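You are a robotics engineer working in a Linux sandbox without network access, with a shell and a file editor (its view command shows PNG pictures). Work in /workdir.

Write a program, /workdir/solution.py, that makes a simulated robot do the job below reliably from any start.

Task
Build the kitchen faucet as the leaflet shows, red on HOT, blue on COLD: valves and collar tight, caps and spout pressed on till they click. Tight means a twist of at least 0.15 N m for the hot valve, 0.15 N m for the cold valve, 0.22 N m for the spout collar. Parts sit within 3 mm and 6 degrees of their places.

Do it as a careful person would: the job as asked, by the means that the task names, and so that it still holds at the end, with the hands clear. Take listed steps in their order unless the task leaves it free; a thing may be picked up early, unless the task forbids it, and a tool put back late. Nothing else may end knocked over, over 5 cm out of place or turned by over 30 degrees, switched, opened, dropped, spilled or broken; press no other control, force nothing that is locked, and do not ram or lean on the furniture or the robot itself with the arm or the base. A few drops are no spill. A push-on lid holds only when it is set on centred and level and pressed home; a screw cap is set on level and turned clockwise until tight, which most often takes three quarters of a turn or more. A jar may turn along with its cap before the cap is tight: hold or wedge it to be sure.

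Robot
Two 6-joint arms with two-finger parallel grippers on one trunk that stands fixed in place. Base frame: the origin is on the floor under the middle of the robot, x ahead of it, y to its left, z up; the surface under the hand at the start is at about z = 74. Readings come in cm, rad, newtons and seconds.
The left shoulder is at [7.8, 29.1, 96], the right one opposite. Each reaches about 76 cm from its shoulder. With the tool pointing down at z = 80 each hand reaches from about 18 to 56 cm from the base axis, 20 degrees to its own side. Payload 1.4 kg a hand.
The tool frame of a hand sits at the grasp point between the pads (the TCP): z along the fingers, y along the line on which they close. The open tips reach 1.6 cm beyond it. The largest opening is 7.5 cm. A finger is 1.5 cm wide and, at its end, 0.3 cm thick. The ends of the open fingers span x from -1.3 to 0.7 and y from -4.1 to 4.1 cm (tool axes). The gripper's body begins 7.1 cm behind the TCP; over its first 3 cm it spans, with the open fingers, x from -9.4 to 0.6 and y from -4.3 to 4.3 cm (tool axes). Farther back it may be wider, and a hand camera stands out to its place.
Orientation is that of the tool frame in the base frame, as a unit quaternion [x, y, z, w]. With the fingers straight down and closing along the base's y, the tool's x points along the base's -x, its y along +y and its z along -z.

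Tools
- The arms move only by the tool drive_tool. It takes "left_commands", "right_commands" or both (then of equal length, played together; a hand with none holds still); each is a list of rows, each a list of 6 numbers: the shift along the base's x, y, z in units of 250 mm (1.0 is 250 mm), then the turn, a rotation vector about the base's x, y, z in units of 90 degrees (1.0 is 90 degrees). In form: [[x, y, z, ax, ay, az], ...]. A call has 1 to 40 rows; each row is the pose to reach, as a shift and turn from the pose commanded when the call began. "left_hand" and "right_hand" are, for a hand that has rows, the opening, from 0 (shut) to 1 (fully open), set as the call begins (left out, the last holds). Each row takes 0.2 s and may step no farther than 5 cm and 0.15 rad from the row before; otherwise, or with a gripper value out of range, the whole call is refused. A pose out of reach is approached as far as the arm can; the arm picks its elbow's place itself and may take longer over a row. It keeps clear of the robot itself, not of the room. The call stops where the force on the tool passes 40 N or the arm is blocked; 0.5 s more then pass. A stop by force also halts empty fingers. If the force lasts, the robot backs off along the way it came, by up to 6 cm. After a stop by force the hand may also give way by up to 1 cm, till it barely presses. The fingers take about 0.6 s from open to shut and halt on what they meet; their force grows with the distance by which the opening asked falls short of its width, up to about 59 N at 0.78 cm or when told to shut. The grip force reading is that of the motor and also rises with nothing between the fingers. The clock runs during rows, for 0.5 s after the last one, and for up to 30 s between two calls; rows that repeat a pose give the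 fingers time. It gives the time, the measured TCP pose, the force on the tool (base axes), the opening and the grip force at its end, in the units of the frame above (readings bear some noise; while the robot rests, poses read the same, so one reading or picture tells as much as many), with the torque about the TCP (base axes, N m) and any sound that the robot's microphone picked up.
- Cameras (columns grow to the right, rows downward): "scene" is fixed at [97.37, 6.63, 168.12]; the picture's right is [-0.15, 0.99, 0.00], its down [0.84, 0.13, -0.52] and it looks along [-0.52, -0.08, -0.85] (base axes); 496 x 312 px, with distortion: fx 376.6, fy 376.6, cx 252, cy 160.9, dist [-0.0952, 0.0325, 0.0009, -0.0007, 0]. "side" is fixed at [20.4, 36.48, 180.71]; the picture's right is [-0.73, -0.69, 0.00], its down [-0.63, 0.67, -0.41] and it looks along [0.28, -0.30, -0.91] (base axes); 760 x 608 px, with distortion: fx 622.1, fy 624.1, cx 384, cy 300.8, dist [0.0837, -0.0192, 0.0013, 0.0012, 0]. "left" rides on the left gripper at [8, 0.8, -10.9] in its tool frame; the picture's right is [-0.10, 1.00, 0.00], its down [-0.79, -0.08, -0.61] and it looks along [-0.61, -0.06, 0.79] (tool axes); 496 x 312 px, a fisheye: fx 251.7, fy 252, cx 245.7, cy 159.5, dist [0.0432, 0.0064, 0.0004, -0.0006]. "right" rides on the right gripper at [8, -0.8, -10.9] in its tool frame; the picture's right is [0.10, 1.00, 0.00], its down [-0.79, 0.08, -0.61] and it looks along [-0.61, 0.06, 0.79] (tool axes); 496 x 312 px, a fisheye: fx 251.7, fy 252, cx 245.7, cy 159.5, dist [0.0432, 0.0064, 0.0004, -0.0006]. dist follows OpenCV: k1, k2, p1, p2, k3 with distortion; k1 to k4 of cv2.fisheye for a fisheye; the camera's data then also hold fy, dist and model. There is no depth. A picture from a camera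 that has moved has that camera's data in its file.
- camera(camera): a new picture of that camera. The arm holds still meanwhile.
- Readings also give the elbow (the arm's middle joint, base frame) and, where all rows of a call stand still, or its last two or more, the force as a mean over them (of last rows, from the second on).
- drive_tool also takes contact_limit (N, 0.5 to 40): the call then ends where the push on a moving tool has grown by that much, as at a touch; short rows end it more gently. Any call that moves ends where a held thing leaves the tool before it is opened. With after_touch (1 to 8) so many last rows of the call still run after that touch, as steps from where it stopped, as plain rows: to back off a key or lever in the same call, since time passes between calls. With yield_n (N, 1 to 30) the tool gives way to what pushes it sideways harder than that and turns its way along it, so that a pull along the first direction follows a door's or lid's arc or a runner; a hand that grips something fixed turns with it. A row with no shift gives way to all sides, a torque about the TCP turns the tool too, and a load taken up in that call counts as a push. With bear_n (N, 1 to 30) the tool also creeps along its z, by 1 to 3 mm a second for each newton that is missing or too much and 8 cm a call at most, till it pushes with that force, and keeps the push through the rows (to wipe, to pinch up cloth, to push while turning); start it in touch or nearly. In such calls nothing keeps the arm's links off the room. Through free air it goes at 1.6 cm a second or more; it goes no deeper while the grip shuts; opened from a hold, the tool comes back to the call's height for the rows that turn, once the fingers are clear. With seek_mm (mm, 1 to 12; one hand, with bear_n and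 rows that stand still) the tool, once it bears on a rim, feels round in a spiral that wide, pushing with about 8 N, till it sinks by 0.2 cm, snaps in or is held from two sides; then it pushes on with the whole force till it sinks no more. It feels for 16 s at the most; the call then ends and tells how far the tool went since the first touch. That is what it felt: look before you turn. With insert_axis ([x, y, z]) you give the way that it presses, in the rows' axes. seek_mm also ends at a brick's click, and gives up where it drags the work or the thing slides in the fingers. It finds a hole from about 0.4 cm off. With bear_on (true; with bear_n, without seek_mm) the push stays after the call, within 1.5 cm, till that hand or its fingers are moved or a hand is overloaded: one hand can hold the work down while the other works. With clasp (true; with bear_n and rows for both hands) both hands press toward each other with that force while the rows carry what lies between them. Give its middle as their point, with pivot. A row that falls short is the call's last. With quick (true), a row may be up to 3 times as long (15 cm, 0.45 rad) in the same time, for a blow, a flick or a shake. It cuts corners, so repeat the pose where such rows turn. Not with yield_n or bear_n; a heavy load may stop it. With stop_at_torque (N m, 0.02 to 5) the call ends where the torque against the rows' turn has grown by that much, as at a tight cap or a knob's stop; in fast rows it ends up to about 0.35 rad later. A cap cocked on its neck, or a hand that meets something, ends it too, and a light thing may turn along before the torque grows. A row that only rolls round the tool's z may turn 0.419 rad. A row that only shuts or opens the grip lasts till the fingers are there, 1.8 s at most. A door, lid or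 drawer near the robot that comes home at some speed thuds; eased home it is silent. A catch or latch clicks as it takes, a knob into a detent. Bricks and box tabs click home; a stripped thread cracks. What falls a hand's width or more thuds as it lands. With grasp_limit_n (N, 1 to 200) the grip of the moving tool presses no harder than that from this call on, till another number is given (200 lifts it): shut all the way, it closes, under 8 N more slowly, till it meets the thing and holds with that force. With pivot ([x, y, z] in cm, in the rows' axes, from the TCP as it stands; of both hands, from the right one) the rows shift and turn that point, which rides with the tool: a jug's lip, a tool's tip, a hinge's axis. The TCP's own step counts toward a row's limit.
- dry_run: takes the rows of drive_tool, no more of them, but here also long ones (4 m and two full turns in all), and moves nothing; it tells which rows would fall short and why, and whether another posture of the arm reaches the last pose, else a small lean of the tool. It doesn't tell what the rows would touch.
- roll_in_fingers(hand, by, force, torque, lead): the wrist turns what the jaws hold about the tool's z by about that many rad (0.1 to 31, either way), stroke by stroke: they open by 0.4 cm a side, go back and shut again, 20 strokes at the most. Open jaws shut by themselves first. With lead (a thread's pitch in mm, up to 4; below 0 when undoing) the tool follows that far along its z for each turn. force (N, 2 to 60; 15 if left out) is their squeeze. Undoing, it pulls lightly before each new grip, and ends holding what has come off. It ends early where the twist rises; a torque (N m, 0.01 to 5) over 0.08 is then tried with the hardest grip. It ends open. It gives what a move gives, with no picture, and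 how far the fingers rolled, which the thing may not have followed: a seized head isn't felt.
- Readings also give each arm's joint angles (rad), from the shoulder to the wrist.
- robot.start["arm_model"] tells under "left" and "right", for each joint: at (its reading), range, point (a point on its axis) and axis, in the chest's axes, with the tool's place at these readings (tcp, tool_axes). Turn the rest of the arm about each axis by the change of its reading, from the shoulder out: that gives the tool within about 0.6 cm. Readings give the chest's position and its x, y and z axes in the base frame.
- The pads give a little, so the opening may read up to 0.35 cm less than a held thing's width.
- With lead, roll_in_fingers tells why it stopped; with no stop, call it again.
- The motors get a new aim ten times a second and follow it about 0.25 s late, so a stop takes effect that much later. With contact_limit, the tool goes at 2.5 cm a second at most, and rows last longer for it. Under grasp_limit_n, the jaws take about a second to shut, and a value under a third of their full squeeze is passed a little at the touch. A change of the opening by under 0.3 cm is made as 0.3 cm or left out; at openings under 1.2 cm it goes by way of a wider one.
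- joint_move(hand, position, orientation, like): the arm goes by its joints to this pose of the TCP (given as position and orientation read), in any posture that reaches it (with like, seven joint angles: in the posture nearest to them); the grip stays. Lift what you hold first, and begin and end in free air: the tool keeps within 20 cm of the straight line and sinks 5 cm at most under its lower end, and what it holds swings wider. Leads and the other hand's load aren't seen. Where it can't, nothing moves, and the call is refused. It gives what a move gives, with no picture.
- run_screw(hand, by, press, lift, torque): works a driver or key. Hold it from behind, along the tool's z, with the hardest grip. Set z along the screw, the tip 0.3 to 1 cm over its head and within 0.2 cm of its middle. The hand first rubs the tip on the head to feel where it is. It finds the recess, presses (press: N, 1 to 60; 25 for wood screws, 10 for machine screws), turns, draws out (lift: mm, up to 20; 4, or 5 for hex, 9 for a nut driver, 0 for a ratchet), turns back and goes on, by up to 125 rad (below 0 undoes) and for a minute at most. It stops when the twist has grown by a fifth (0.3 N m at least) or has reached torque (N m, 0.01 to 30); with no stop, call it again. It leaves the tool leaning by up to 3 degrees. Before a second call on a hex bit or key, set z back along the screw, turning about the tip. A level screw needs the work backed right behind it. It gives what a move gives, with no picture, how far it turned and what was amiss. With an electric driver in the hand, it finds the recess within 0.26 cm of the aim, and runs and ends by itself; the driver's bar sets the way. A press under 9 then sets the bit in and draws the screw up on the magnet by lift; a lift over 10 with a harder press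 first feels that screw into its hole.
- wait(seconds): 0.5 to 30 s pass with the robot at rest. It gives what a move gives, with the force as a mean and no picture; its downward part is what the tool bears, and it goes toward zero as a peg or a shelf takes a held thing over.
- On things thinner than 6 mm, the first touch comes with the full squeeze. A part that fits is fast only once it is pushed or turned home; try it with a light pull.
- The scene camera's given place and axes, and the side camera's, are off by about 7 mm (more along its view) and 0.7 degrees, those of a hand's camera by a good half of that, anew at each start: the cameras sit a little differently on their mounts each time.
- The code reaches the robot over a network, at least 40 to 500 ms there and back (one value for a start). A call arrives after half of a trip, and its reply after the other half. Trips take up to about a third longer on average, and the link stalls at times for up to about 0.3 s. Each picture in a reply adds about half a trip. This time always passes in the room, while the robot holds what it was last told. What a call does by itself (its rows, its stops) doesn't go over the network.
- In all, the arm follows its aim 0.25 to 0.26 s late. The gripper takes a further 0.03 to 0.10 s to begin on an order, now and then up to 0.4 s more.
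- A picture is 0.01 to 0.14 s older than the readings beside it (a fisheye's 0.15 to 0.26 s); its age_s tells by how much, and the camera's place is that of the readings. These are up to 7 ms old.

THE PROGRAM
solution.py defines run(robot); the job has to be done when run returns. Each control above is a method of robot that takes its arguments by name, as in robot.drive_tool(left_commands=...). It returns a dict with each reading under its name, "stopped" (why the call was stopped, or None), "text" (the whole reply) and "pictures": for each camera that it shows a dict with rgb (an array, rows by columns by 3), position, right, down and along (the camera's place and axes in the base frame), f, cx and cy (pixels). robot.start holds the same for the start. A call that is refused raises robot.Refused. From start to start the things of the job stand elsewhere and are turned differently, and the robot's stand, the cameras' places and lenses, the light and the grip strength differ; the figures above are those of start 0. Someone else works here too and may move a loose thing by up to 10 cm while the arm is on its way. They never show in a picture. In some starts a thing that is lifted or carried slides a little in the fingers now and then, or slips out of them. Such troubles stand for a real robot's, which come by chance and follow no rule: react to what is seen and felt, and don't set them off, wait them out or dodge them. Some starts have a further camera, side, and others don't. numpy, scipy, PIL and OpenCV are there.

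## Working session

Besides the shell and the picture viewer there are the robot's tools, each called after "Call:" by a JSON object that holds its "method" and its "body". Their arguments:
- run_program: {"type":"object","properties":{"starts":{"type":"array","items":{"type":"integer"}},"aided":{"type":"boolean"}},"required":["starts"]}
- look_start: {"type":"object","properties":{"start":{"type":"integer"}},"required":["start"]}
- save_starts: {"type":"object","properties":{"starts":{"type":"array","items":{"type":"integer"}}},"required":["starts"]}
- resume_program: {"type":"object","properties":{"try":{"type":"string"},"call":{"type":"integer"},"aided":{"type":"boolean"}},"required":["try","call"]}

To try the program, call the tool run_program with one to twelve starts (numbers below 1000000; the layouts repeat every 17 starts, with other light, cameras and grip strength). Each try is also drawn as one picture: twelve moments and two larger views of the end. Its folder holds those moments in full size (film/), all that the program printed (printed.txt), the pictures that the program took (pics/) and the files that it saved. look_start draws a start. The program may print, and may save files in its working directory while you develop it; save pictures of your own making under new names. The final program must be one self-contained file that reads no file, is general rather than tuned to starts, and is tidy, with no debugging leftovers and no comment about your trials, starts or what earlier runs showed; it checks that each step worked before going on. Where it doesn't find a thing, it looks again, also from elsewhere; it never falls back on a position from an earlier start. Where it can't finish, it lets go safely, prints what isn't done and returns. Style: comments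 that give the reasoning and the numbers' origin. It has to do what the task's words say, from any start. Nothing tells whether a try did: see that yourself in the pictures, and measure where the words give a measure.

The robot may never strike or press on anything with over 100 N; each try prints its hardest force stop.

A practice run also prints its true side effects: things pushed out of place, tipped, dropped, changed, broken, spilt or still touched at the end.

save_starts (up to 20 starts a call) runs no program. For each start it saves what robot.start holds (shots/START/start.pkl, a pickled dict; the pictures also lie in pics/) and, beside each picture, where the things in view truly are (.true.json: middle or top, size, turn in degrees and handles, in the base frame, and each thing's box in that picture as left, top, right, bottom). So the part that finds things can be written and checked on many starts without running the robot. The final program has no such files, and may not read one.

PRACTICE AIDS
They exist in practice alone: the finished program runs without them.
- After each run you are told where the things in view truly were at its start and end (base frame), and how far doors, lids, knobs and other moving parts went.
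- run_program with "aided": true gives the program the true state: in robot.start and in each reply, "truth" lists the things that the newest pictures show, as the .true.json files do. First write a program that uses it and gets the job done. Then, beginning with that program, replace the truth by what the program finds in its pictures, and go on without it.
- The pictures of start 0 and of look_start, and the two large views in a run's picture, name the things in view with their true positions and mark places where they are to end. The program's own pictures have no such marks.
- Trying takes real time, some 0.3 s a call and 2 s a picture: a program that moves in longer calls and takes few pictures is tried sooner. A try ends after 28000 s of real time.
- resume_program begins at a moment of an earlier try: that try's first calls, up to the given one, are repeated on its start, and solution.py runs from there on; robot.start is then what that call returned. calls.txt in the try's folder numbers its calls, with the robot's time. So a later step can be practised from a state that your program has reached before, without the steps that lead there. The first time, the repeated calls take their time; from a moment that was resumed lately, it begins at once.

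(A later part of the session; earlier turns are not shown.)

```bash
cd /workdir; wc -l src/*.py dev/h.py dev/g*.py; ls runs | tail -30; cat mk.sh
```

```text
   170 src/10_geo.py
   160 src/20_arm.py
   184 src/30_plan.py
    95 src/40_see.py
   384 src/45_fit.py
    83 src/50_faucet.py
   110 src/55_parts.py
   241 src/60_scene.py
   224 src/65_grips.py
   232 src/70_crew.py
   141 src/75_hands.py
   325 src/80_fit_in.py
   195 src/85_job.py
   132 dev/h.py
     3 dev/g1.py
    22 dev/g2.py
     2 dev/g3.py
     5 dev/g4.py
    10 dev/g5.py
    14 dev/g6.py
    14 dev/g7.py
  2746 total
030_start57
030_start58
030_start59
030_start60
030_start61
030_start62
031_start63
031_start64
031_start65
031_start66
031_start67
031_start68
031_start69
031_start70
031_start71
031_start72
031_start73
031_start74
032_start75
032_start76
032_start77
032_start78
032_start79
032_start80
032_start81
032_start82
032_start83
032_start84
032_start85
032_start86
#!/bin/bash
# mk.sh exp : experiment build from all src modules, the dev harness and a dev file
cd /workdir; cat src/*.py dev/h.py dev/$1.py > solution.py; python3 -m py_compile solution.py
```

```bash
cd /workdir; cat src/85_job.py src/70_crew.py
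```

```text
# ------------------------------------------------------------------ the job

class Defeat(Exception):
    """The job can't be finished."""


class Job(Fitter):
    """Builds the faucet step by step, and takes a step up anew where it goes wrong."""

    def __init__(self, robot):
        super().__init__(robot)
        self.left = list(STEPS)      # the steps that aren't done yet
        self.current = None          # the one that was last taken up
        self.parts = {}              # for each step, the part that is built in

    def next_move(self, part, step, for_later=False):
        """The move that brings this loose part nearer to its place."""
        everything = self.scene.loose
        self.scene.loose = [other for other in everything if other is not part]
        solids = {arm: self.solids(arm, other_parked=True) for arm in self.arms}
        spots = free_spots(self.scene, self.things())
        self.scene.loose = everything
        return Planner(part.shape, self.scene, solids, self.shunned).plan(
            part.pose, self.goal(step, step.release), self.approach_height(step) - step.release, spots, for_later)

    def candidates(self, step):
        """The loose parts for this step, the one farthest to its side first."""
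        parts = [part for part in self.scene.loose if part.shape is step.kind]
        return sorted(parts, key=lambda part: -step.side * carry(inverse(self.scene.front()), part.middle)[1])

    def fetch(self, step, for_later=False):
        """Pick up a part for this step; returns the move that it is taken for."""
        for away in (30.0, 24.0, 20.0):
            if not self.candidates(step):
                self.search([], away=away)
        if not self.candidates(step):
            raise Defeat(f"no {step.kind.name} was found")
        part = self.candidates(step)[0]
        move = self.next_move(part, step, for_later)
        arm = move.arm or self.nearest_arm(part.middle)
        for _ in range(2):       # an arm finds its way best by its own camera
            part, pictures = self.inspect(part, arm)
            move = self.next_move(part, step, for_later)
            if move.arm in (arm, None):
                break
            arm = move.arm
        if move.cost > 30:
            if part.rating < 0.8:
                self.scene.doubt(part)
            raise Setback(f"the {step.kind.name} is out of reach")
        self.park(self.other(move.arm))
        self.take(move, part, [picture for picture in pictures if picture.arm is move.arm])
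        return move

    def bring_forward(self, step):
        """Move this step's part now if it will be hard to get at once the faucet has grown beside it."""
        scene, earlier = self.scene, STEPS[:STEPS.index(step)]
        parts = self.candidates(step)
        if not parts or not over(scene.on_faucet([block(shift(8.0), 20, 25, 0, 1)]), parts[0].middle[None])[0]:
            return
        self.scene = copy.copy(scene)
        self.scene.built = [Thing(each.kind, self.goal(each, each.seated)) for each in earlier]
        self.scene.loose = [part for part in scene.loose if part.shape in [each.kind for each in STEPS[len(earlier):]]]
        later = self.next_move(parts[0], step).cost
        self.scene = scene
        if later > 3 and self.next_move(parts[0], step, for_later=True).cost < later - 0.5:
            move = self.fetch(step, for_later=True)
            self.keep_at(self.set_down, move.arm, move.put, move.rest)

    def keep_at(self, action, arm, *arguments):
        """Do something with the held part. While that stays in the hand, a further try risks
        less than laying it aside, above all with the spout, which would fall over."""
        for left in reversed(range(4 if arm.held.shape is SPOUT else 2)):
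            try:
                return action(arm, *arguments)
            except Setback:
                if not left or arm.held is None or arm.slipped or arm.width < EMPTY:
                    raise
                self.daring += 1.5

    def put_in(self, step):
        # A part that has fallen from the hand and isn't found nearby may have fallen onto its place.
        again, self.current = self.current is step, step
        self.scene.loose = [part for part in self.scene.loose if not (again and self.hangs_on_post(step, part))]
        if again and step.kind in self.scene.missing() and self.confirm(self.nearest_arm(place_of(self.goal(step, 0))), step):
            return
        for _ in range(4):
            move = self.fetch(step)
            if move.rest is None:
                break
            self.keep_at(self.set_down, move.arm, move.put, move.rest)
        else:
            raise Setback(f"the {step.name} couldn't be brought into a good grip")
        arm, opening, clicks = move.arm, move.grip.opening, self.rig.clicks
        self.keep_at(self.insert, arm, step, move.put)
        if step.kind is SEAL:
            self.slip_on(arm)
            opening = 2.0       # the inner fingertip opens across the post's top
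        part = arm.holding()
        self.scene.lost.append(part)      # until it is seen again
        self.let_go(arm, opening, HANDLING[step.kind].clear_way(inverse(arm.held.pose)))
        if not self.confirm(arm, step, part.pose, self.rig.clicks > clicks):
            raise Setback(f"the {step.name} doesn't sit well")

    def confirm(self, arm, step, pose=None, clicked=False):
        """Whether this step's part is built in. If it is seen at its place but isn't, it counts as loose."""
        seen, sits = self.check(arm, step, pose)
        for _ in range(5):
            if not sits and seen.rating > 0.45 and self.hangs_on_post(step, seen):
                seen, sits = self.check(self.ease_down(step, seen), step, seen.pose)
        goal = self.goal(step, step.rests_at)
        # Only its click tells that a pressed part is home, and that is believed unless the part shows elsewhere.
        built = clicked and (seen.rating < 0.6 or distance(place_of(seen.pose), place_of(goal)) < 0.8) if step.push else sits
        if built:
            self.parts[step] = Thing(step.kind, turned_like(goal, seen.pose, 0.0))
            self.scene.built.append(self.parts[step])
        elif seen.rating > 0.6:
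            self.scene.loose.append(Thing(step.kind, seen.pose))
        self.scene.lost = [part for part in self.scene.lost if part.shape in self.scene.missing()]
        return built

    def do(self, step):
        if step not in self.parts:
            self.put_in(step)
        if step.twist:
            self.screw(step, self.parts[step])
        if step.kind is SPOUT:
            self.square_up(step, self.parts[step])
        self.left.remove(step)

    def heed_pops(self):
        """A pop tells that a pressed part has been knocked loose, so the one nearest to the hand is put on anew."""
        while self.rig.pops:
            place, pressed = self.rig.pops.pop(), [step for step in self.parts if step.push]
            if pressed:
                step = min(pressed, key=lambda step: distance(place[:2], self.parts[step].middle[:2]))
                self.scene.built.remove(self.parts[step])
                self.scene.loose.append(self.parts.pop(step))
                self.left.insert(0, step)

    def recover(self):
        """Empty the hands, and look round the places where parts were lost."""
        for arm in self.arms:
            if arm.held is not None:
                if arm.slipped or arm.width < EMPTY:
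                    self.scene.lost.append(arm.holding())
                    arm.held, arm.slipped = None, False
                    arm.nudge(3.0 * UP, step=1.0)
                else:
                    self.lay_aside(arm)
        while self.scene.lost:
            part = self.scene.lost[0]
            self.search([], near=part.middle, reach=10.0 + part.shape.size)
            self.scene.lost = [other for other in self.scene.lost if other is not part]

    def persist(self, action, *arguments, tries=7):
        for k in range(tries):
            self.daring = 1.5 * max(k - 1, 0)
            try:
                if k:
                    self.recover()
                return action(*arguments)
            except Setback as setback:
                print(f"Setback: {setback}")
        raise Defeat("it went wrong too often")

    def build(self):
        for step in STEPS:
            self.persist(self.bring_forward, step)
        while self.left:
            self.persist(self.do, self.left[0])
            self.heed_pops()

    def stand_down(self):
        """Put away what is held, and take the hands clear."""
        for arm in sorted(self.arms, key=lambda arm: arm.held is None):
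            with contextlib.suppress(Setback):
                if arm.held is not None:
                    self.lay_aside(arm)
        for arm in self.arms[::-1] + self.arms:      # one may be in the other's way
            with contextlib.suppress(Setback):
                self.park(arm)


def run(robot):
    job = Job(robot)
    try:
        job.persist(job.survey, tries=2)
        job.build()
    except Defeat as defeat:
        print(f"Giving up: {defeat}")
    job.stand_down()
    print("Not done: " + ", ".join(step.name for step in job.left) if job.left else "The faucet is built.")


# ------------------------------------------------------------------ moving and looking

def parked(arm):
    """A pose high at the arm's own side, out of the other arm's way."""
    return shift(25.0, 33.0 * arm.side, 103.0) @ pointing(0, 0.15)


class Crew:
    """Both arms in the room: it moves them clear of everything known, and looks with their cameras."""

    def __init__(self, robot):
        self.rig = Rig(robot)
        self.arms = [Arm(self.rig, name) for name in SIDES]
        self.scene = None
        self.unseen = []         # room to stay out of until it has been looked at
        self.daring = 0.0        # how much tighter than usual a way may be, once wider ones have failed

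    def other(self, arm):
        return self.arms[arm is self.arms[0]]

    def nearest_arm(self, place):
        return min(self.arms, key=lambda arm: distance(arm_base(arm.side), place))

    def things(self):
        """Everything that stands on the table or beside it."""
        if self.scene is None:
            return self.unseen + TRUNK
        return self.unseen + TRUNK + self.scene.fixtures() + solids_of(self.scene.loose + self.scene.built)

    def solids(self, arm, other_parked=False):
        other = self.other(arm)
        table = block(np.eye(4), 200, 200, 0, TABLE)
        held = [] if other.held is None else solids_of([other.holding()])
        return self.things() + [table] + held + arm_solids(other, parked(other) if other_parked else other.pose)

    def insist(self, arrived):
        if not arrived:
            raise Setback(self.rig.readings["stopped"] or "a pose was out of reach")

    def go(self, arm, goal, opening=None):
        """Move to the goal by a clear way. If the fingers are to change, they travel with the narrower opening."""
        if opening is not None and opening < arm.opening:
            arm.hold_still(1, opening=opening)
        load = None
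        if arm.held is not None:
            points = carry(arm.held.pose, HANDLING[arm.held.shape].points[::3])
            load = np.c_[points, np.full(len(points), 0.3)]
        poses, lack = route(arm, arm.pose, goal, self.solids(arm), load, load is not None and self.scene.hazard)
        if lack > 2.0 + self.daring:
            raise Setback("no clear way was found")
        if not arm.drive(poses, step=3.6 if load is None and lack < 1.0 else 1.8, turn=0.14, rest=1):
            reason = self.rig.readings["stopped"]
            arm.nudge(2.0 * UP, step=1.0)      # off whatever it has met
            raise Setback(reason or "a pose was out of reach")
        # In free air the hand rests near its aim, unless the robot has changed that after a stop.
        if distance(place_of(arm.aim), place_of(arm.read_pose())) > 0.55 and np.linalg.norm(arm.reading("force")) < 8:
            arm.aim = arm.read_pose()
            self.insist(arm.drive(goal))
        if opening is not None and opening > arm.opening + 0.1:
            arm.hold_still(1, opening=opening)

    def park(self, arm):
        if distance(place_of(arm.pose), place_of(parked(arm))) > 5:
            try:
                self.go(arm, parked(arm))
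            except Setback:      # the other arm may have to make way first
                self.go(self.other(arm), parked(self.other(arm)))
                self.go(arm, parked(arm))

    def look(self, arm):
        self.rig.call("wait", seconds=0.5)      # a picture is a quarter of a second old, and the arm lags as much
        return Picture(arm, self.rig.call("camera", camera=arm.name)["pictures"][arm.name])

    def viewpoint_for(self, arm, points, slant, away, azimuth=0.0, unlike=(), hiding=(), solids=()):
        """The best tool pose to see these points from, and what speaks against it.

        slant, away and azimuth (counted from the arm's own direction to them) are wishes;
        the view should differ from those of the pictures in unlike."""
        target = np.mean(points, axis=0)
        turns, slants, aways = (v.ravel() for v in np.meshgrid(
            np.arange(-2.0, 2.01, 0.2), np.arange(0, 1.35, 0.11), away * np.array([0.85, 1, 1.25, 1.55])))
        tools = viewpoint(arm, target, heading(target - arm_base(arm.side)) + turns, slants, aways[:, None])
        eyes = place_of(tools @ arm.mount)
        costs = (slants - slant) ** 2 + 0.25 * (turns - azimuth) ** 2 + 4 * np.log(aways / away) ** 2
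        for picture in unlike:
            costs += 2 * np.exp(-((unit(eyes - target) - unit(place_of(picture.pose) - target)) ** 2).sum(1) / 0.6 ** 2)
        costs += strain(arm, tools, arm.opening if arm.held else FULL_OPENING, self.solids(arm) + list(solids), 3.0)
        hiding = list(hiding) + ([] if self.scene is None else self.scene.hiding())
        best = np.argsort(costs)[:150]
        costs[best] += [5 * hidden(eye, points, hiding).mean() for eye in eyes[best]]
        k = best[np.argmin(costs[best])]
        return tools[k], costs[k]

    def look_at(self, arm, points, slant, away, **wishes):
        """A picture of these points, or None if the arm finds no place to take it from."""
        tool, cost = self.viewpoint_for(arm, np.reshape(points, (-1, 3)), slant, away, **wishes)
        if cost > 12:
            return None
        self.go(arm, tool, None if arm.held else FULL_OPENING)
        return self.look(arm)

    def try_looks(self, arm, views):
        """Pictures for a list of look_at's arguments, leaving out those that can't be had."""
        self.park(self.other(arm))
        pictures = []
        for points, slant, away, wishes in views:
            try:
                pictures.append(self.look_at(arm, points, slant, away, **wishes))
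            except Setback:
                continue
        return [picture for picture in pictures if picture is not None]

    # -------------------------------------------------------------- the first survey

    def survey(self):
        """Find the faucet, calibrate the arms on it, and find the fixtures and the parts."""
        # Until they are found, the spout (18 cm tall) and the wall at the left may be anywhere.
        self.unseen = [block(shift(60.0), 42, 60, 0, 91), block(shift(y=66.0), 100, 20, 0, 200), block(shift(88.0), 20, 60, 0, 102)]
        pictures = []
        for away, slant in ((33, 0.0), (38, 0.4), (33, 0.8)):
            for arm in self.arms:
                places = [(24, 32), (42, 34), (60, 34), (62, 6), (44, 6), (25, 4)]
                mine = self.try_looks(arm, [((x, y * arm.side, TABLE), slant, away, {}) for x, y in places])
                find_fingertips(arm, mine)
                pictures += mine
            spotted = spot_faucet(pictures)
            fits = [fit for fit in (Thing(FAUCET, pose).fit(picture, 0.7, 0.05) for picture, pose in spotted) if fit.support > 0.45]
            if len({fit.picture.arm for fit in fits}) == len(self.arms):
                break
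        else:
            raise Setback("the faucet wasn't found")
        self.scene = Scene(spotted[0][1])
        self.scene.faucet.fits = fits
        calibrate(self.scene.faucet)
        self.refine(pictures, (0.5,))

        # Views from all round make each joint's error show. The small parts are under 7 cm tall.
        self.unseen = [block(self.scene.faucet.pose, 40, 50, 0, 81)] + (
            self.unseen[:1] if self.scene.spout_board is None else [block(self.scene.spout_board, 11, 9, 0, 93)])
        views = [(0, -1.2, 0.5, 27), (6, -0.6, 0.2, 24), (-6, 0, 0.8, 26), (8, 0, 0.3, 20),
                 (6, 0.6, 0.7, 22), (0, 1.2, 0.3, 26), (3, 0.9, 0.1, 22), (0, -0.3, 0.5, 21)]
        for arm in self.arms[::-1]:
            pictures += self.try_looks(arm, [(carry(self.scene.faucet.pose, (0, y * arm.side, 79)), slant, away,
                                              {"azimuth": azimuth * arm.side}) for y, azimuth, slant, away in views])
        self.refine(pictures, (0.4, 0.25, 0.15))
        self.scene.find_hot_side(pictures)
        self.scene.find_parts(pictures, self.scene.table_span())
        for part in [part for part in self.scene.loose if part.rating < 0.75]:      # the true one may be in the way elsewhere
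            with contextlib.suppress(Setback):
                self.inspect(part, self.nearest_arm(part.middle))
        self.unseen = []
        if self.scene.missing():
            self.search(pictures)

    def refine(self, pictures, leeways):
        """Calibrate on the faucet anew, with each of these leeways (cm) for its fits, and find the fixtures."""
        faucet = self.scene.faucet
        for leeway in leeways:
            for picture in pictures:
                picture.reckon()
            fits = [faucet.fit(picture, leeway, leeway / 18) for picture in pictures]
            faucet.fits = [fit for fit in fits if fit.support > 0.45 and fit.count > 80]
            calibrate(faucet)
        for picture in pictures:
            picture.reckon()
        self.scene.find_fixtures(pictures)

    # -------------------------------------------------------------- looking for parts

    def scan(self, places, pictures, away):
        """Add pictures until each of the places shows well in about two, or is found to be hidden."""
        def worth(picture):
            eye = place_of(picture.pose)
            seen = sample(picture.free, picture.project(places)) * self.scene.trust(eye, places)
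            return seen * np.minimum((away / np.linalg.norm(places - eye, axis=1)) ** 3, 1)

        need = 1.5 - sum(worth(picture) for picture in pictures) + np.zeros(len(places))
        near = np.exp(-((places[:, None] - places) ** 2).sum(-1) / 10 ** 2)
        for arm in sorted(self.arms, key=lambda arm: arm.pose[2, 3]):
            mine = places[:, 1] * arm.side >= 0
            while (need[mine] > 0.3).any():
                k = np.argmax(near @ np.maximum(need, 0) * (need > 0.3) * mine)
                earlier = [picture for picture in pictures if worth(picture)[k] > 0.3]
                for picture in self.try_looks(arm, [(places[k], 0.3, 0.85 * away, {"unlike": earlier})]):
                    pictures.append(picture)
                    need -= worth(picture)
                need -= 0.8 * near[k] ** 3

    def search(self, pictures, near=None, reach=14.0, away=30.0):
        """Look over the table, or only within reach of a place, for the parts that are missing."""
        scene = self.scene
        places = carry(scene.faucet.pose, [(x, y, TABLE) for x in np.arange(-25, 24, 4.0) for y in np.arange(-46, 47, 4.0)])
        places[:, 2] = scene.ground(places) + 0.8
        wanted = ~over(placed(scene.leaflet, [UNDER_LEAFLET]), places)
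        span = scene.table_span()
        if near is not None:
            wanted &= np.linalg.norm(places[:, :2] - near[:2], axis=1) < reach
            span = near[:2] - reach - 4, near[:2] + reach + 4
        # A missing part may stand anywhere on the table, a lost one also where it was or 10 cm from there.
        self.unseen = [block(scene.faucet.pose, 40, 50, 0, 81)] + [
            drum(shift(*part.middle[:2]), part.shape.size + 10, 0, carry(part.pose, part.shape.body)[:, 2].max())
            for part in scene.lost]
        if SPOUT in scene.missing() and scene.spout_board is not None:
            self.unseen.append(block(scene.spout_board, 11, 9, 0, 93))
        try:
            self.scan(places[wanted], pictures, away)
        finally:
            self.unseen = []
        scene.find_boards(pictures, 0.65)      # they may have been moved, by hand or by a falling part
        scene.find_parts(pictures, span, 0.55 if near is None else 0.72)      # a poor find nearby mustn't end the search

    def inspect(self, part, arm):
        """The loose part as close pictures of this arm show it, and those pictures."""
        kind, pictures, scene = part.shape, [], self.scene
        points = carry(part.pose, HANDLING[kind].points[::len(HANDLING[kind].points) // 8])
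        scene.loose.remove(part)
        others = list(scene.loose)
        scene.loose.append(part)
        for azimuth in (-0.5, 0.5, 0.0):
            wishes = {"azimuth": azimuth * arm.side, "unlike": pictures}
            pictures += self.try_looks(arm, [(points, 1.0 if kind is SPOUT else 0.45, 17 + 1.3 * kind.size, wishes)])
            if len(pictures) > 1:
                span = part.middle[:2] - kind.size - 4, part.middle[:2] + kind.size + 4
                found = [scene.examined(guess, pictures) for guess in [Thing(kind, part.pose)] + scene.guesses(pictures, [kind], span, 2)]
                seen = max(found, key=lambda seen: seen.rating * (not any(overlap(seen, other) for other in others + scene.built)))
                if seen.rating > 0.65:
                    scene.loose[-1] = seen
                    return seen, pictures
        scene.doubt(part)
        raise Setback(f"the {kind.name} isn't where it was")
```

```bash
cd /workdir; cat src/60_scene.py src/55_parts.py
```

```text
# ------------------------------------------------------------------ the scene

# The faucet is screwed to the table, so the table's edges, the walls at its left and back and
# the counter at its right, with the groceries on that, are measured from it.
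TABLE_TOP = block(shift(7.0), 34.5, 48.5, 70.0, TABLE)
SURROUNDINGS = [block(shift(y=69.5), 80, 20, 0, 200), block(shift(63.0), 20, 80, 0, 200),
                block(shift(y=-69.5), 80, 20, 0, 92), block(shift(y=-77.0), 80, 20, 0, 112)]
FAUCET_STEPS = [block(np.eye(4), 5, 15, TABLE, BLOCK_TOP), DECK]
FAUCET_PIPES = [drum(pipe.pose, pipe.corners[1, 0], DECK_TOP, pipe.corners[:, 1].max()) for pipe in PIPES]
FAUCET_BRACKETS = block(np.eye(4), 1.3, 17.6, TABLE, 75.0)
BOARD_TOP = 75.0
SOCKET = shift(6.4, -3.0)
SPOUT_BOARD = [block(np.eye(4), 10, 7.5, TABLE, BOARD_TOP), drum(SOCKET, 1.5, BOARD_TOP, 77.2),
               block(shift(-5.8, 4.3), 2.3, 1.5, BOARD_TOP, 75.6)]
VALVE_BOARD = [block(np.eye(4), 4, 7, TABLE, BOARD_TOP)] + [drum(shift(y=y), 0.3, BOARD_TOP, 76.4) for y in (-3.5, 3.5)]
# The leaflet is an A3 sheet that leans back from its lower edge.
LEAFLET_LEAN = math.radians(27)
LEAFLET = Solid(shift(z=TABLE) @ spin(Y, LEAFLET_LEAN) @ shift(4.0, 0, 14.85), (4.0, 21.0, 14.85))
UNDER_LEAFLET = block(shift(15.0), 15, 21, 0, 1)
LEAFLET_PATTERN = np.concatenate(
    [patch(0, 20.5, TABLE + up, TOP, -0.25, at=(up * math.tan(LEAFLET_LEAN) + 0.3, 0)) for up in (0.5, 2.0, 4.0, 8.0)]
    + [patch(0.75, 20.5, TABLE, TOP, 0.7, at=(-1.25, 0))]
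    + [patch(0.5, 0.75, TABLE + 0.5, TOP, 0.15, at=(0.5, y)) for y in (-22.25, 22.25)])
HALF_TURN = np.radians(np.arange(-90, 90, 3))


def over(solids, places, margin=0.0):
    """Which places (x, y) lie over or under one of the solids, or within margin of that."""
    points = np.concatenate([places[..., :2], 0 * places[..., :1]], -1)
    result = np.zeros(places.shape[:-1], bool)
    for solid in solids:
        result |= Solid(solid.pose, (*solid.half[:2], 1000), solid.is_round).gap(points) < margin
    return result


def board_pattern(board):
    half_x, half_y = board[0].half[:2]
    return np.r_[patch(half_x - 0.25, half_y - 0.25, BOARD_TOP, WOOD, 1.0),
                 patch(half_x + 1.5, half_y + 1.5, BOARD_TOP, WOOD, -0.8, hole=(half_x + 0.4, half_y + 0.4))]


def facing_side(picture, pose, radius, heights):
    """Pixels of the side that a round thing at this pose turns to the camera, a row for each height."""
    facing = heading(carry(inverse(pose), place_of(picture.pose))) + np.linspace(-0.9, 0.9, 21)
    side = np.stack(np.broadcast_arrays(radius * np.cos(facing), radius * np.sin(facing), np.c_[heights]), -1)
    return picture.project(carry(pose, side))


def band_colour(valve):
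    """How red (above 0) or blue (below 0) the pictures of its fits show a valve's band."""
    shares = [sample(fit.picture.materials, facing_side(fit.picture, fit.pose, 0.97, [2.85, 3.05, 3.25])).reshape(-1, PALE + 1)
              for fit in valve.fits]
    better_half = np.sort(shares, 1)[:, 32:].mean((0, 1))
    return better_half[RED] - better_half[BLUE]


def evidence(part):
    """What speaks for a fitted part against the same part end over end: the edges that were
    found, less half of those that are usual. A collar also has to be rough at its knurled foot,
    and is less likely to have landed on its head."""
    total = sum(fit.count * (fit.support - part.shape.usual / 2) for fit in part.fits)
    for fit in part.fits if part.shape is COLLAR else []:
        light = np.log(sample(fit.picture.smooth, facing_side(fit.picture, fit.pose, 1.65, np.arange(0.3, 4.55, 0.1))).mean(-1) + 20)
        rough = np.abs(light[2:] - light[:-2]) + 0.005
        total += 12 * (math.log(rough[:16].mean() / rough[-16:].mean()) - (part.pose[2, 2] < -0.8))
    return total


class Scene:
    """Where the faucet, the boards, the leaflet and the parts are."""

    def __init__(self, faucet_pose):
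        self.faucet, self.hot_is_left = Thing(FAUCET, faucet_pose), True
        self.spout_board = self.valve_board = self.leaflet = None
        self.loose, self.built = [], []
        self.lost = []       # parts that have gone from where they were last known to be
        self.phantoms = []   # parts that a closer look didn't bear out

    def find_hot_side(self, pictures):
        """A band round its middle marks each seat: red the HOT one, blue the COLD. It shows in slanting views."""
        redness = {1: [], -1: []}
        for picture, side in itertools.product(pictures, redness):
            seat = self.faucet.pose @ shift(y=side * SEAT_Y, z=BAND_HEIGHT)
            pixels = facing_side(picture, seat, 1.6, [-0.15, 0.0, 0.15])
            if unit(place_of(picture.pose) - place_of(seat))[2] < 0.92 and sample(picture.free, pixels).min() > 0.5:
                red, _, blue = np.log(sample(picture.smooth, pixels) + 4).mean((0, 1))
                redness[side].append(red - blue)
        if not all(redness.values()):
            raise Setback("the HOT and COLD marks weren't seen")
        self.hot_is_left = np.median(redness[1]) > np.median(redness[-1])

    def front(self):
        """The faucet's frame, turned so that HOT is toward y and the spout toward -x."""
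        return self.faucet.pose @ spin(Z, 0.0 if self.hot_is_left else math.pi)

    def whole(self):
        """The faucet with the parts that are built in."""
        parts = [Thing(part.shape, inverse(self.faucet.pose) @ part.pose) for part in self.built]
        return Thing(Shape(FAUCET.pieces + parts, FAUCET.middle, FAUCET.size), self.faucet.pose)

    def missing(self):
        """The kinds of the parts that are neither built in nor known to be somewhere."""
        return list((Counter(PARTS) - Counter(part.shape for part in self.loose + self.built)).elements())

    def doubt(self, part):
        """Give up a loose part that a closer look doesn't bear out; it has been moved, or was never there."""
        self.loose.remove(part)
        self.lost.append(part)
        # A poor find, or one on the faucet's chrome, mustn't be taken for the part again and again.
        if 0 < part.rating < 0.8 or np.any(self.ground(carry(part.pose, part.shape.body)) > TABLE):
            self.phantoms.append(part)

    def rested(self, part):
        """The part tilted into its nearest rest, unless it leans on something."""
        axis = part.pose[:3, 2]
        lean = min((math.acos(rest[2, 2]) - math.acos(np.clip(axis[2], -1, 1)) for rest in part.shape.rests), key=abs)
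        if abs(lean) < 0.15 and part.shape is not SPOUT and np.ptp(self.ground(carry(part.pose, part.shape.body))) == 0:
            part.pose = frame(part.middle, lean * unit(np.cross(UP, axis))) @ shift(*-part.middle) @ part.pose
        return part

    def on_faucet(self, solids):
        return placed(self.faucet.pose, solids)

    def fixtures(self):
        return (self.on_faucet(FAUCET_STEPS + FAUCET_PIPES + [FAUCET_BRACKETS] + SURROUNDINGS) + placed(self.leaflet, [LEAFLET])
                + placed(self.spout_board, SPOUT_BOARD) + placed(self.valve_board, VALVE_BOARD))

    def hiding(self):
        """The larger things that a part may be hidden behind."""
        return (self.on_faucet(FAUCET_STEPS + FAUCET_PIPES) + placed(self.leaflet, [LEAFLET])
                + placed(self.spout_board, SPOUT_BOARD[1:2]) + [PLATFORM] + self.built)

    def trust(self, eye, points):
        """Hidden points tell nothing; those seen against anything but the table or a board, little."""
        ground = eye + (points - eye) * ((eye[2] - TABLE) / (eye[2] - points[:, 2:]))
        calm = over(self.on_faucet([TABLE_TOP]), ground, -0.5) & ~hidden(eye, ground, self.hiding())
        trust = np.ones(len(points))
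        trust[~calm] = 0.15 * ~hidden(eye, points[~calm], self.hiding())
        return trust

    def ground(self, places):
        """The height of what a part would rest on at these places."""
        height = np.full(places.shape[:-1], TABLE)
        for solid in (placed(self.spout_board, SPOUT_BOARD[:1]) + placed(self.valve_board, VALVE_BOARD[:1])
                      + self.on_faucet(FAUCET_STEPS)):
            height[over([solid], places)] = solid.pose[2, 3] + solid.half[2]
        return height

    def to_edge(self, places):
        """How far places are from the table's front edge, the only one that a part can fall over."""
        return carry(inverse(self.faucet.pose), places)[..., 0] + TABLE_TOP.half[0] - TABLE_TOP.pose[0, 3]

    def hazard(self, places):
        """What speaks against carrying a part along these places. A part that falls bounces and
        rolls off by about half its fall, which can take it over the edge or into a nook."""
        stray = 2.0 + 0.45 * np.maximum(places[1:, 2] - TABLE, 0)
        steps = np.linalg.norm(np.diff(places, axis=0), axis=1) + 0.5
        return np.average(np.exp(-self.to_edge(places[1:]) / stray) + 0.02 * stray, weights=steps) + 0.001 * steps.sum()

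    def table_span(self):
        return carry(self.faucet.pose, [(-29, -50, 0), (32, 50, 0)])[:, :2]

    def find_boards(self, pictures, least):
        """Find the boards anew where their patterns score at least that; in full view they score about 0.85.
        Returns the overview of the table, and which of its places the leaflet may be at."""
        steps = self.on_faucet(FAUCET_STEPS)
        view = Overview(pictures, *self.table_span(), trust=lambda eye, points: ~hidden(eye, points, steps))
        free = over(self.on_faucet([TABLE_TOP]), view.grid, -3) & ~over(steps, view.grid, 3)
        self.spout_board = view.best(board_pattern(SPOUT_BOARD), HALF_TURN, free, least, self.spout_board)
        free &= ~over(placed(self.spout_board, SPOUT_BOARD), view.grid, 3)
        self.valve_board = view.best(board_pattern(VALVE_BOARD), HALF_TURN, free, least, self.valve_board)
        return view, free & over(self.on_faucet([block(shift(26.0), 20, 50, 0, 1)]), view.grid)

    def find_fixtures(self, pictures):
        view, free = self.find_boards(pictures, 0.5)
        self.leaflet = view.best(LEAFLET_PATTERN, HALF_TURN / 2, free, 0.6, self.leaflet)

    def guesses(self, pictures, kinds, span, most):
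        """Parts at rest in the places whose colours suit each kind best."""
        view = Overview(pictures, *span, ground=self.ground, trust=self.trust)
        table = self.on_faucet([TABLE_TOP])
        anywhere = over(table, view.grid, 0.5) & ~over(self.on_faucet(FAUCET_PIPES), view.grid, 0.5)
        anywhere &= np.min([np.linalg.norm(view.grid - arm_base(side)[:2], axis=-1) for side in SIDES.values()], axis=0) < 72
        # The faucet's metal and the table's edges suit many a pattern.
        anywhere = anywhere * np.where(over(self.on_faucet([DECK, FAUCET_BRACKETS]), view.grid, 1.0) | ~over(table, view.grid, -1.0), 0.5, 1.0)
        guesses = []
        for kind in dict.fromkeys(kinds):
            # The leaflet's edge looks like chrome, but no part's middle comes that close to it.
            odds = anywhere * ~over(placed(self.leaflet, [UNDER_LEAFLET]), view.grid, 0.4 * np.ptp(kind.body[:, 1]))
            for rest, pattern in kind.patterns:
                yaws = kind.yaws(rest)
                scores = np.array([view.match(pattern, yaw) for yaw in yaws]) * odds
                best = scores.max(0)
                peaks = np.argwhere((best == ndimage.maximum_filter(best, 17)) & (best > 0.08))
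                for i, j in sorted(peaks.tolist(), key=lambda peak: -best[tuple(peak)])[:most]:
                    place = shift(*view.grid[i, j], view.ground[i, j]) @ spin(Z, yaws[scores[:, i, j].argmax()])
                    guesses.append(Thing(kind, place @ rest))
        if SPOUT in kinds and self.spout_board is not None:     # its chrome hardly shows, but its socket is known
            guesses += [Thing(SPOUT, self.spout_board @ spin(Z, yaw) @ raised(SOCKET, BOARD_TOP)) for yaw in (0, math.pi)]
        return guesses

    def examined(self, guess, pictures):
        """The guess as the three pictures that show it best make it out, with a rating of about
        1 if it is right and under 0.6 if it is wrong."""
        kind, hiding = guess.shape, self.hiding()
        points = carry(guess.pose, kind.body[::len(kind.body) // 40])
        shares = [(sample(p.free, p.project(points)) * ~hidden(place_of(p.pose), points, hiding)).mean() for p in pictures]
        worth = np.square(shares) / [distance(place_of(p.pose), guess.middle) for p in pictures]
        pictures = [pictures[k] for k in np.argsort(worth)[::-1][:3] if worth[k] > 0.4 * max(worth)]
        shifts, turns = (0.6, 0.6, 0.15), (0.03, 0.03, 0.15)
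        ends = [end.located(pictures, spread_of(shifts, turns), hiding) for end in [guess, guess.flipped()][:1 + kind.reversible]
                if pictures and end.fit(pictures[0], shifts, turns, hiding).support > 0.45 * kind.usual]
        if not ends:
            return guess
        part = max(ends, key=evidence)
        if np.ptp(self.ground(points)) > 0 and part.support > 0.3 * kind.usual:      # it may lean on a step
            leaning = part.located(pictures, spread_of(0.4, 0.2), hiding)
            part = leaning if leaning.support > 1.05 * part.support else part
        part.rating = part.support / kind.usual * min(2.5 * max(shares), 1.0)      # a few edges are easily matched
        if kind in (HOT_VALVE, COLD_VALVE) and part.fits:
            part.rating *= ramp(band_colour(part) * (1 if kind is HOT_VALVE else -1), -0.05, 0.08)
        part.rating *= 0.8 ** sum(other.shape is kind and distance(other.middle, part.middle) < 2.5 for other in self.phantoms)
        return self.rested(part)

    def find_parts(self, pictures, span, least=0.55):
        """Add the best rated parts of the missing kinds to the loose ones, no two in one place."""
        parts = [self.examined(guess, pictures) for guess in self.guesses(pictures, self.missing(), span, 6)]
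        for part in sorted(parts, key=lambda part: -part.rating):
            if part.rating > least and part.shape in self.missing() and not any(overlap(part, other) for other in self.built):
                rivals = [other for other in self.loose if overlap(part, other)]
                if all(other.shape is not part.shape and other.rating < part.rating for other in rivals):
                    self.loose = [other for other in self.loose if other not in rivals] + [part]
        self.lost = [part for part in self.lost if part.shape in self.missing()]


def overlap(one, two):
    """Whether two parts would fill the same room."""
    return any(b.contains(carry(a.pose, a.shape.body[::7])).mean() > 0.08 for a, b in ((one, two), (two, one))) \
        or distance(one.middle, two.middle) < 1.2


# ------------------------------------------------------------------ the loose parts

# A part's frame has its origin in the middle of its foot and its z upward, as it is built in.
# Its shape (cm) was measured in close pictures.

def lying(height, tilt=math.pi / 2):
    """A part's pose at rest on level 0, its foot's middle at height, tilted toward x."""
    return shift(z=height) @ spin(Y, tilt)


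def upside_down(length):
    return lying(length, math.pi)


PATTERN_HEIGHTS = np.array([0.25, 0.45, 1.1, 2.0, 3.0, 4.5])


class Kind(Shape):
    """One kind of part. It can rest standing or in the given poses, and looks the same after a
    turn by period about its axis. Edge fits of it usually find that share of its edges."""

    def __init__(self, name, pieces, rests, usual, period=0.0):
        self.name, self.usual, self.period = name, usual, period
        axis = np.arange(-14, 4, 0.2)
        points = np.stack(np.meshgrid(axis, axis[axis > -4], np.arange(0.1, 18, 0.2)), -1).reshape(-1, 3)
        self.body = points[np.any([piece.contains(points) for piece in pieces], axis=0)]
        middle = (self.body.min(0) + self.body.max(0)) / 2
        super().__init__(pieces, middle, np.linalg.norm(self.body - middle, axis=1).max())
        self.rests = [shift(*-carry(rest, self.middle)[:2]) @ rest for rest in [np.eye(4)] + rests]
        self.reversible = any(rest[2, 2] < -0.99 for rest in rests)      # its ends are easily mistaken
        self.patterns = [(rest, self.pattern(rest)) for rest in self.rests if rest[2, 2] > -0.99]

    def pattern(self, rest):
        """Pattern rows for the part at rest: its colours inside of it, and not in a rim round it."""
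        axis = np.arange(-round(self.size + 1.5), round(self.size + 1.5) + 0.1, CELL)
        heights = PATTERN_HEIGHTS[PATTERN_HEIGHTS < carry(rest, self.body)[:, 2].max()]
        grid = np.stack(np.meshgrid(axis, axis, heights, indexing="ij"), -1)
        local, material = carry(inverse(rest), grid), np.full(grid.shape[:3], -1)
        for piece in self.pieces:
            inside = piece.contains(local)
            material[inside] = piece.material_at(local[inside])
        away = ndimage.distance_transform_edt((material < 0).all(-1), CELL)
        rim = grid[(away > 0.4) & (away < 1.3)].reshape(-1, 3)
        material[material == MIRROR] = -1 if abs(rest[2, 2]) > 0.9 else PALE
        materials, counts = np.unique(material[(material >= 0) & (material != BORE)], return_counts=True)
        rows = []
        for each, share in zip(materials, np.sqrt(counts) / np.sqrt(counts).sum()):
            mine = grid[material == each]
            for points, weight in ((mine, share), (rim[np.isin(rim[:, 2], mine[:, 2])], -share)):
                rows.append(np.c_[points, np.tile([each, weight / len(points)], (len(points), 1))])
        return np.concatenate(rows)

    def yaws(self, rest):
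        """The turns about the vertical that make a difference in this rest."""
        upright = abs(rest[2, 2]) > 0.99
        return np.arange(0, max(self.period if upright else 2 * math.pi, 0.1) - 0.01, math.radians(15))


def all_of(material, corners):
    return [(r, z, material) for r, z in corners]


def valve(name, colour):
    corners = np.arange(6) * math.pi / 3 + math.pi / 6
    return Kind(name, [
        Lathe(all_of(BRASS, [(0, 0), (0.82, 0), (0.82, 0.77)])),
        Prism(1.5 * np.c_[np.cos(corners), np.sin(corners)], 0.77, 2.32, BRASS),
        Lathe([(0.97, 2.32, BRASS), (0.97, 2.7, colour)] + all_of(BRASS, [
            (0.97, 3.4), (0.82, 3.7), (0.35, 3.7), (0.35, 6.7), (0, 6.7)]))], [lying(1.3)], 0.5, math.pi / 3)


def cap(name, colour, usual):
    outline = [(0.4, 0.9, BORE)] + all_of(colour, [(0.4, 0), (0.97, 0), (0.97, 1.17), (0, 1.5)])
    return Kind(name, [Lathe(outline)], [lying(0.97), upside_down(1.5)], usual)


WASHER = Kind("washer", [Lathe(all_of(BLACK, [(0, 0), (0.92, 0)]) + all_of(BRASS, [
    (0.92, 0.38), (0.92, 0.52), (0.27, 0.52), (0.27, 2.8), (0, 2.8)]))], [lying(1.03, math.radians(106))], 0.55)
# Of a washer in its dark seat only the stem shows, and not by its colour.
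WASHER_STEM = Shape([Lathe(all_of(PALE, [(0.27, 0.52), (0.27, 2.8), (0, 2.8)]))], WASHER.middle, WASHER.size)
HOT_VALVE, COLD_VALVE = valve("hot valve", RED), valve("cold valve", BLUE)
SHROUD = Kind("shroud", [Lathe([(1.75, 1.0, BORE)] + all_of(MIRROR, [(1.75, 0), (2.1, 0)]) + all_of(PALE, [
    (2.1, 3.78), (1.52, 4.68), (1.2, 5.2), (0.42, 5.2), (0.42, 4.9)]))],
    [lying(2.1), upside_down(5.2)], 0.43)
# Other parts have the same colours on their heads; a shroud then shows a pale rim round a dark bore.
SHROUD.patterns.append((SHROUD.rests[-1], np.concatenate([
    ring(0, 1.6, 5.2, BLACK, 0.5), ring(1.7, 2.15, 5.2, PALE, 0.5), ring(2.5, 3.4, 5.2, BLACK, -0.5), ring(2.5, 3.4, 5.2, PALE, -0.5)])))
BALL = [(0.38, 2.06), (0.62, 2.38), (0.62, 2.78), (0.3, 3.0), (0, 3.0)]
BAR = all_of(PALE, [(r, -z) for r, z in BALL[::-1]] + BALL)
HANDLE = Kind("handle", [Lathe(all_of(PALE, [(0.44, 0.3), (0.44, 0), (1.18, 0), (1.18, 1.6), (0.44, 1.6), (0.44, 1.3)]))]
              + [Lathe(BAR, shift(z=0.8) @ spin(axis, math.pi / 2)) for axis in (X, Y)], [], 0.38, math.pi / 2)
HOT_CAP, COLD_CAP = cap("hot cap", RED, 0.75), cap("cold cap", BLUE, 0.52)
SEAL = Kind("seal", [Lathe(all_of(BLACK, [(1.07, 0.25), (1.07, 0), (1.7, 0), (1.7, 0.5), (1.07, 0.5), (1.07, 0.25)]))], [], 0.6)
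COLLAR = Kind("collar", [Lathe([(0.95, 1.0, BORE)] + all_of(PALE, [
    (0.95, 0), (1.6, 0), (1.7, 0.07), (1.7, 1.58), (1.62, 1.65), (1.62, 2.53), (1.62, 4.73), (1.55, 4.8)])
    + [(0.96, 4.8, BORE), (0.96, 3.8)])], [lying(1.7), upside_down(4.8)], 0.38)
# On end, its side mirrors whatever it stands on, but its rim stays pale.
COLLAR.patterns.append((COLLAR.rests[0], np.concatenate([
    ring(1.05, 1.65, 4.8, PALE, 1.0), ring(2.0, 3.0, 4.8, PALE, -0.7), ring(0, 0.8, 4.8, PALE, -0.3)])))
ARC_HEIGHT, ARC_RADIUS = 10.7, 5.5
SPOUT = Kind("spout", [
    Lathe([(0, 0, BRASS), (0.75, 0, BRASS), (0.75, 0.5, BLACK), (0.75, 0.8, BRASS)] + all_of(PALE, [
        (0.75, 2.2), (1.1, 2.2), (1.1, 3.25), (0.9, 3.25), (0.9, ARC_HEIGHT)])),
    Bend((-ARC_RADIUS, 0, ARC_HEIGHT), ARC_RADIUS, 0.9),
    Lathe(all_of(PALE, [(0, 8.7), (1.1, 8.7), (1.1, 10.2), (0.9, 10.2), (0.9, ARC_HEIGHT)]), shift(-2 * ARC_RADIUS))],
    [shift(z=1.0) @ spin(X, side * math.pi / 2) for side in (-1, 1)], 0.4, 2 * math.pi)
SPIGOT = Shape(SPOUT.pieces[:1], (0, 0, 1.5), 1.5)      # the spout's straight piece, as a thing round its foot
PARTS = [WASHER, WASHER, HOT_VALVE, COLD_VALVE, SHROUD, SHROUD, HANDLE, HANDLE, HOT_CAP, COLD_CAP, SEAL, COLLAR, SPOUT]
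```

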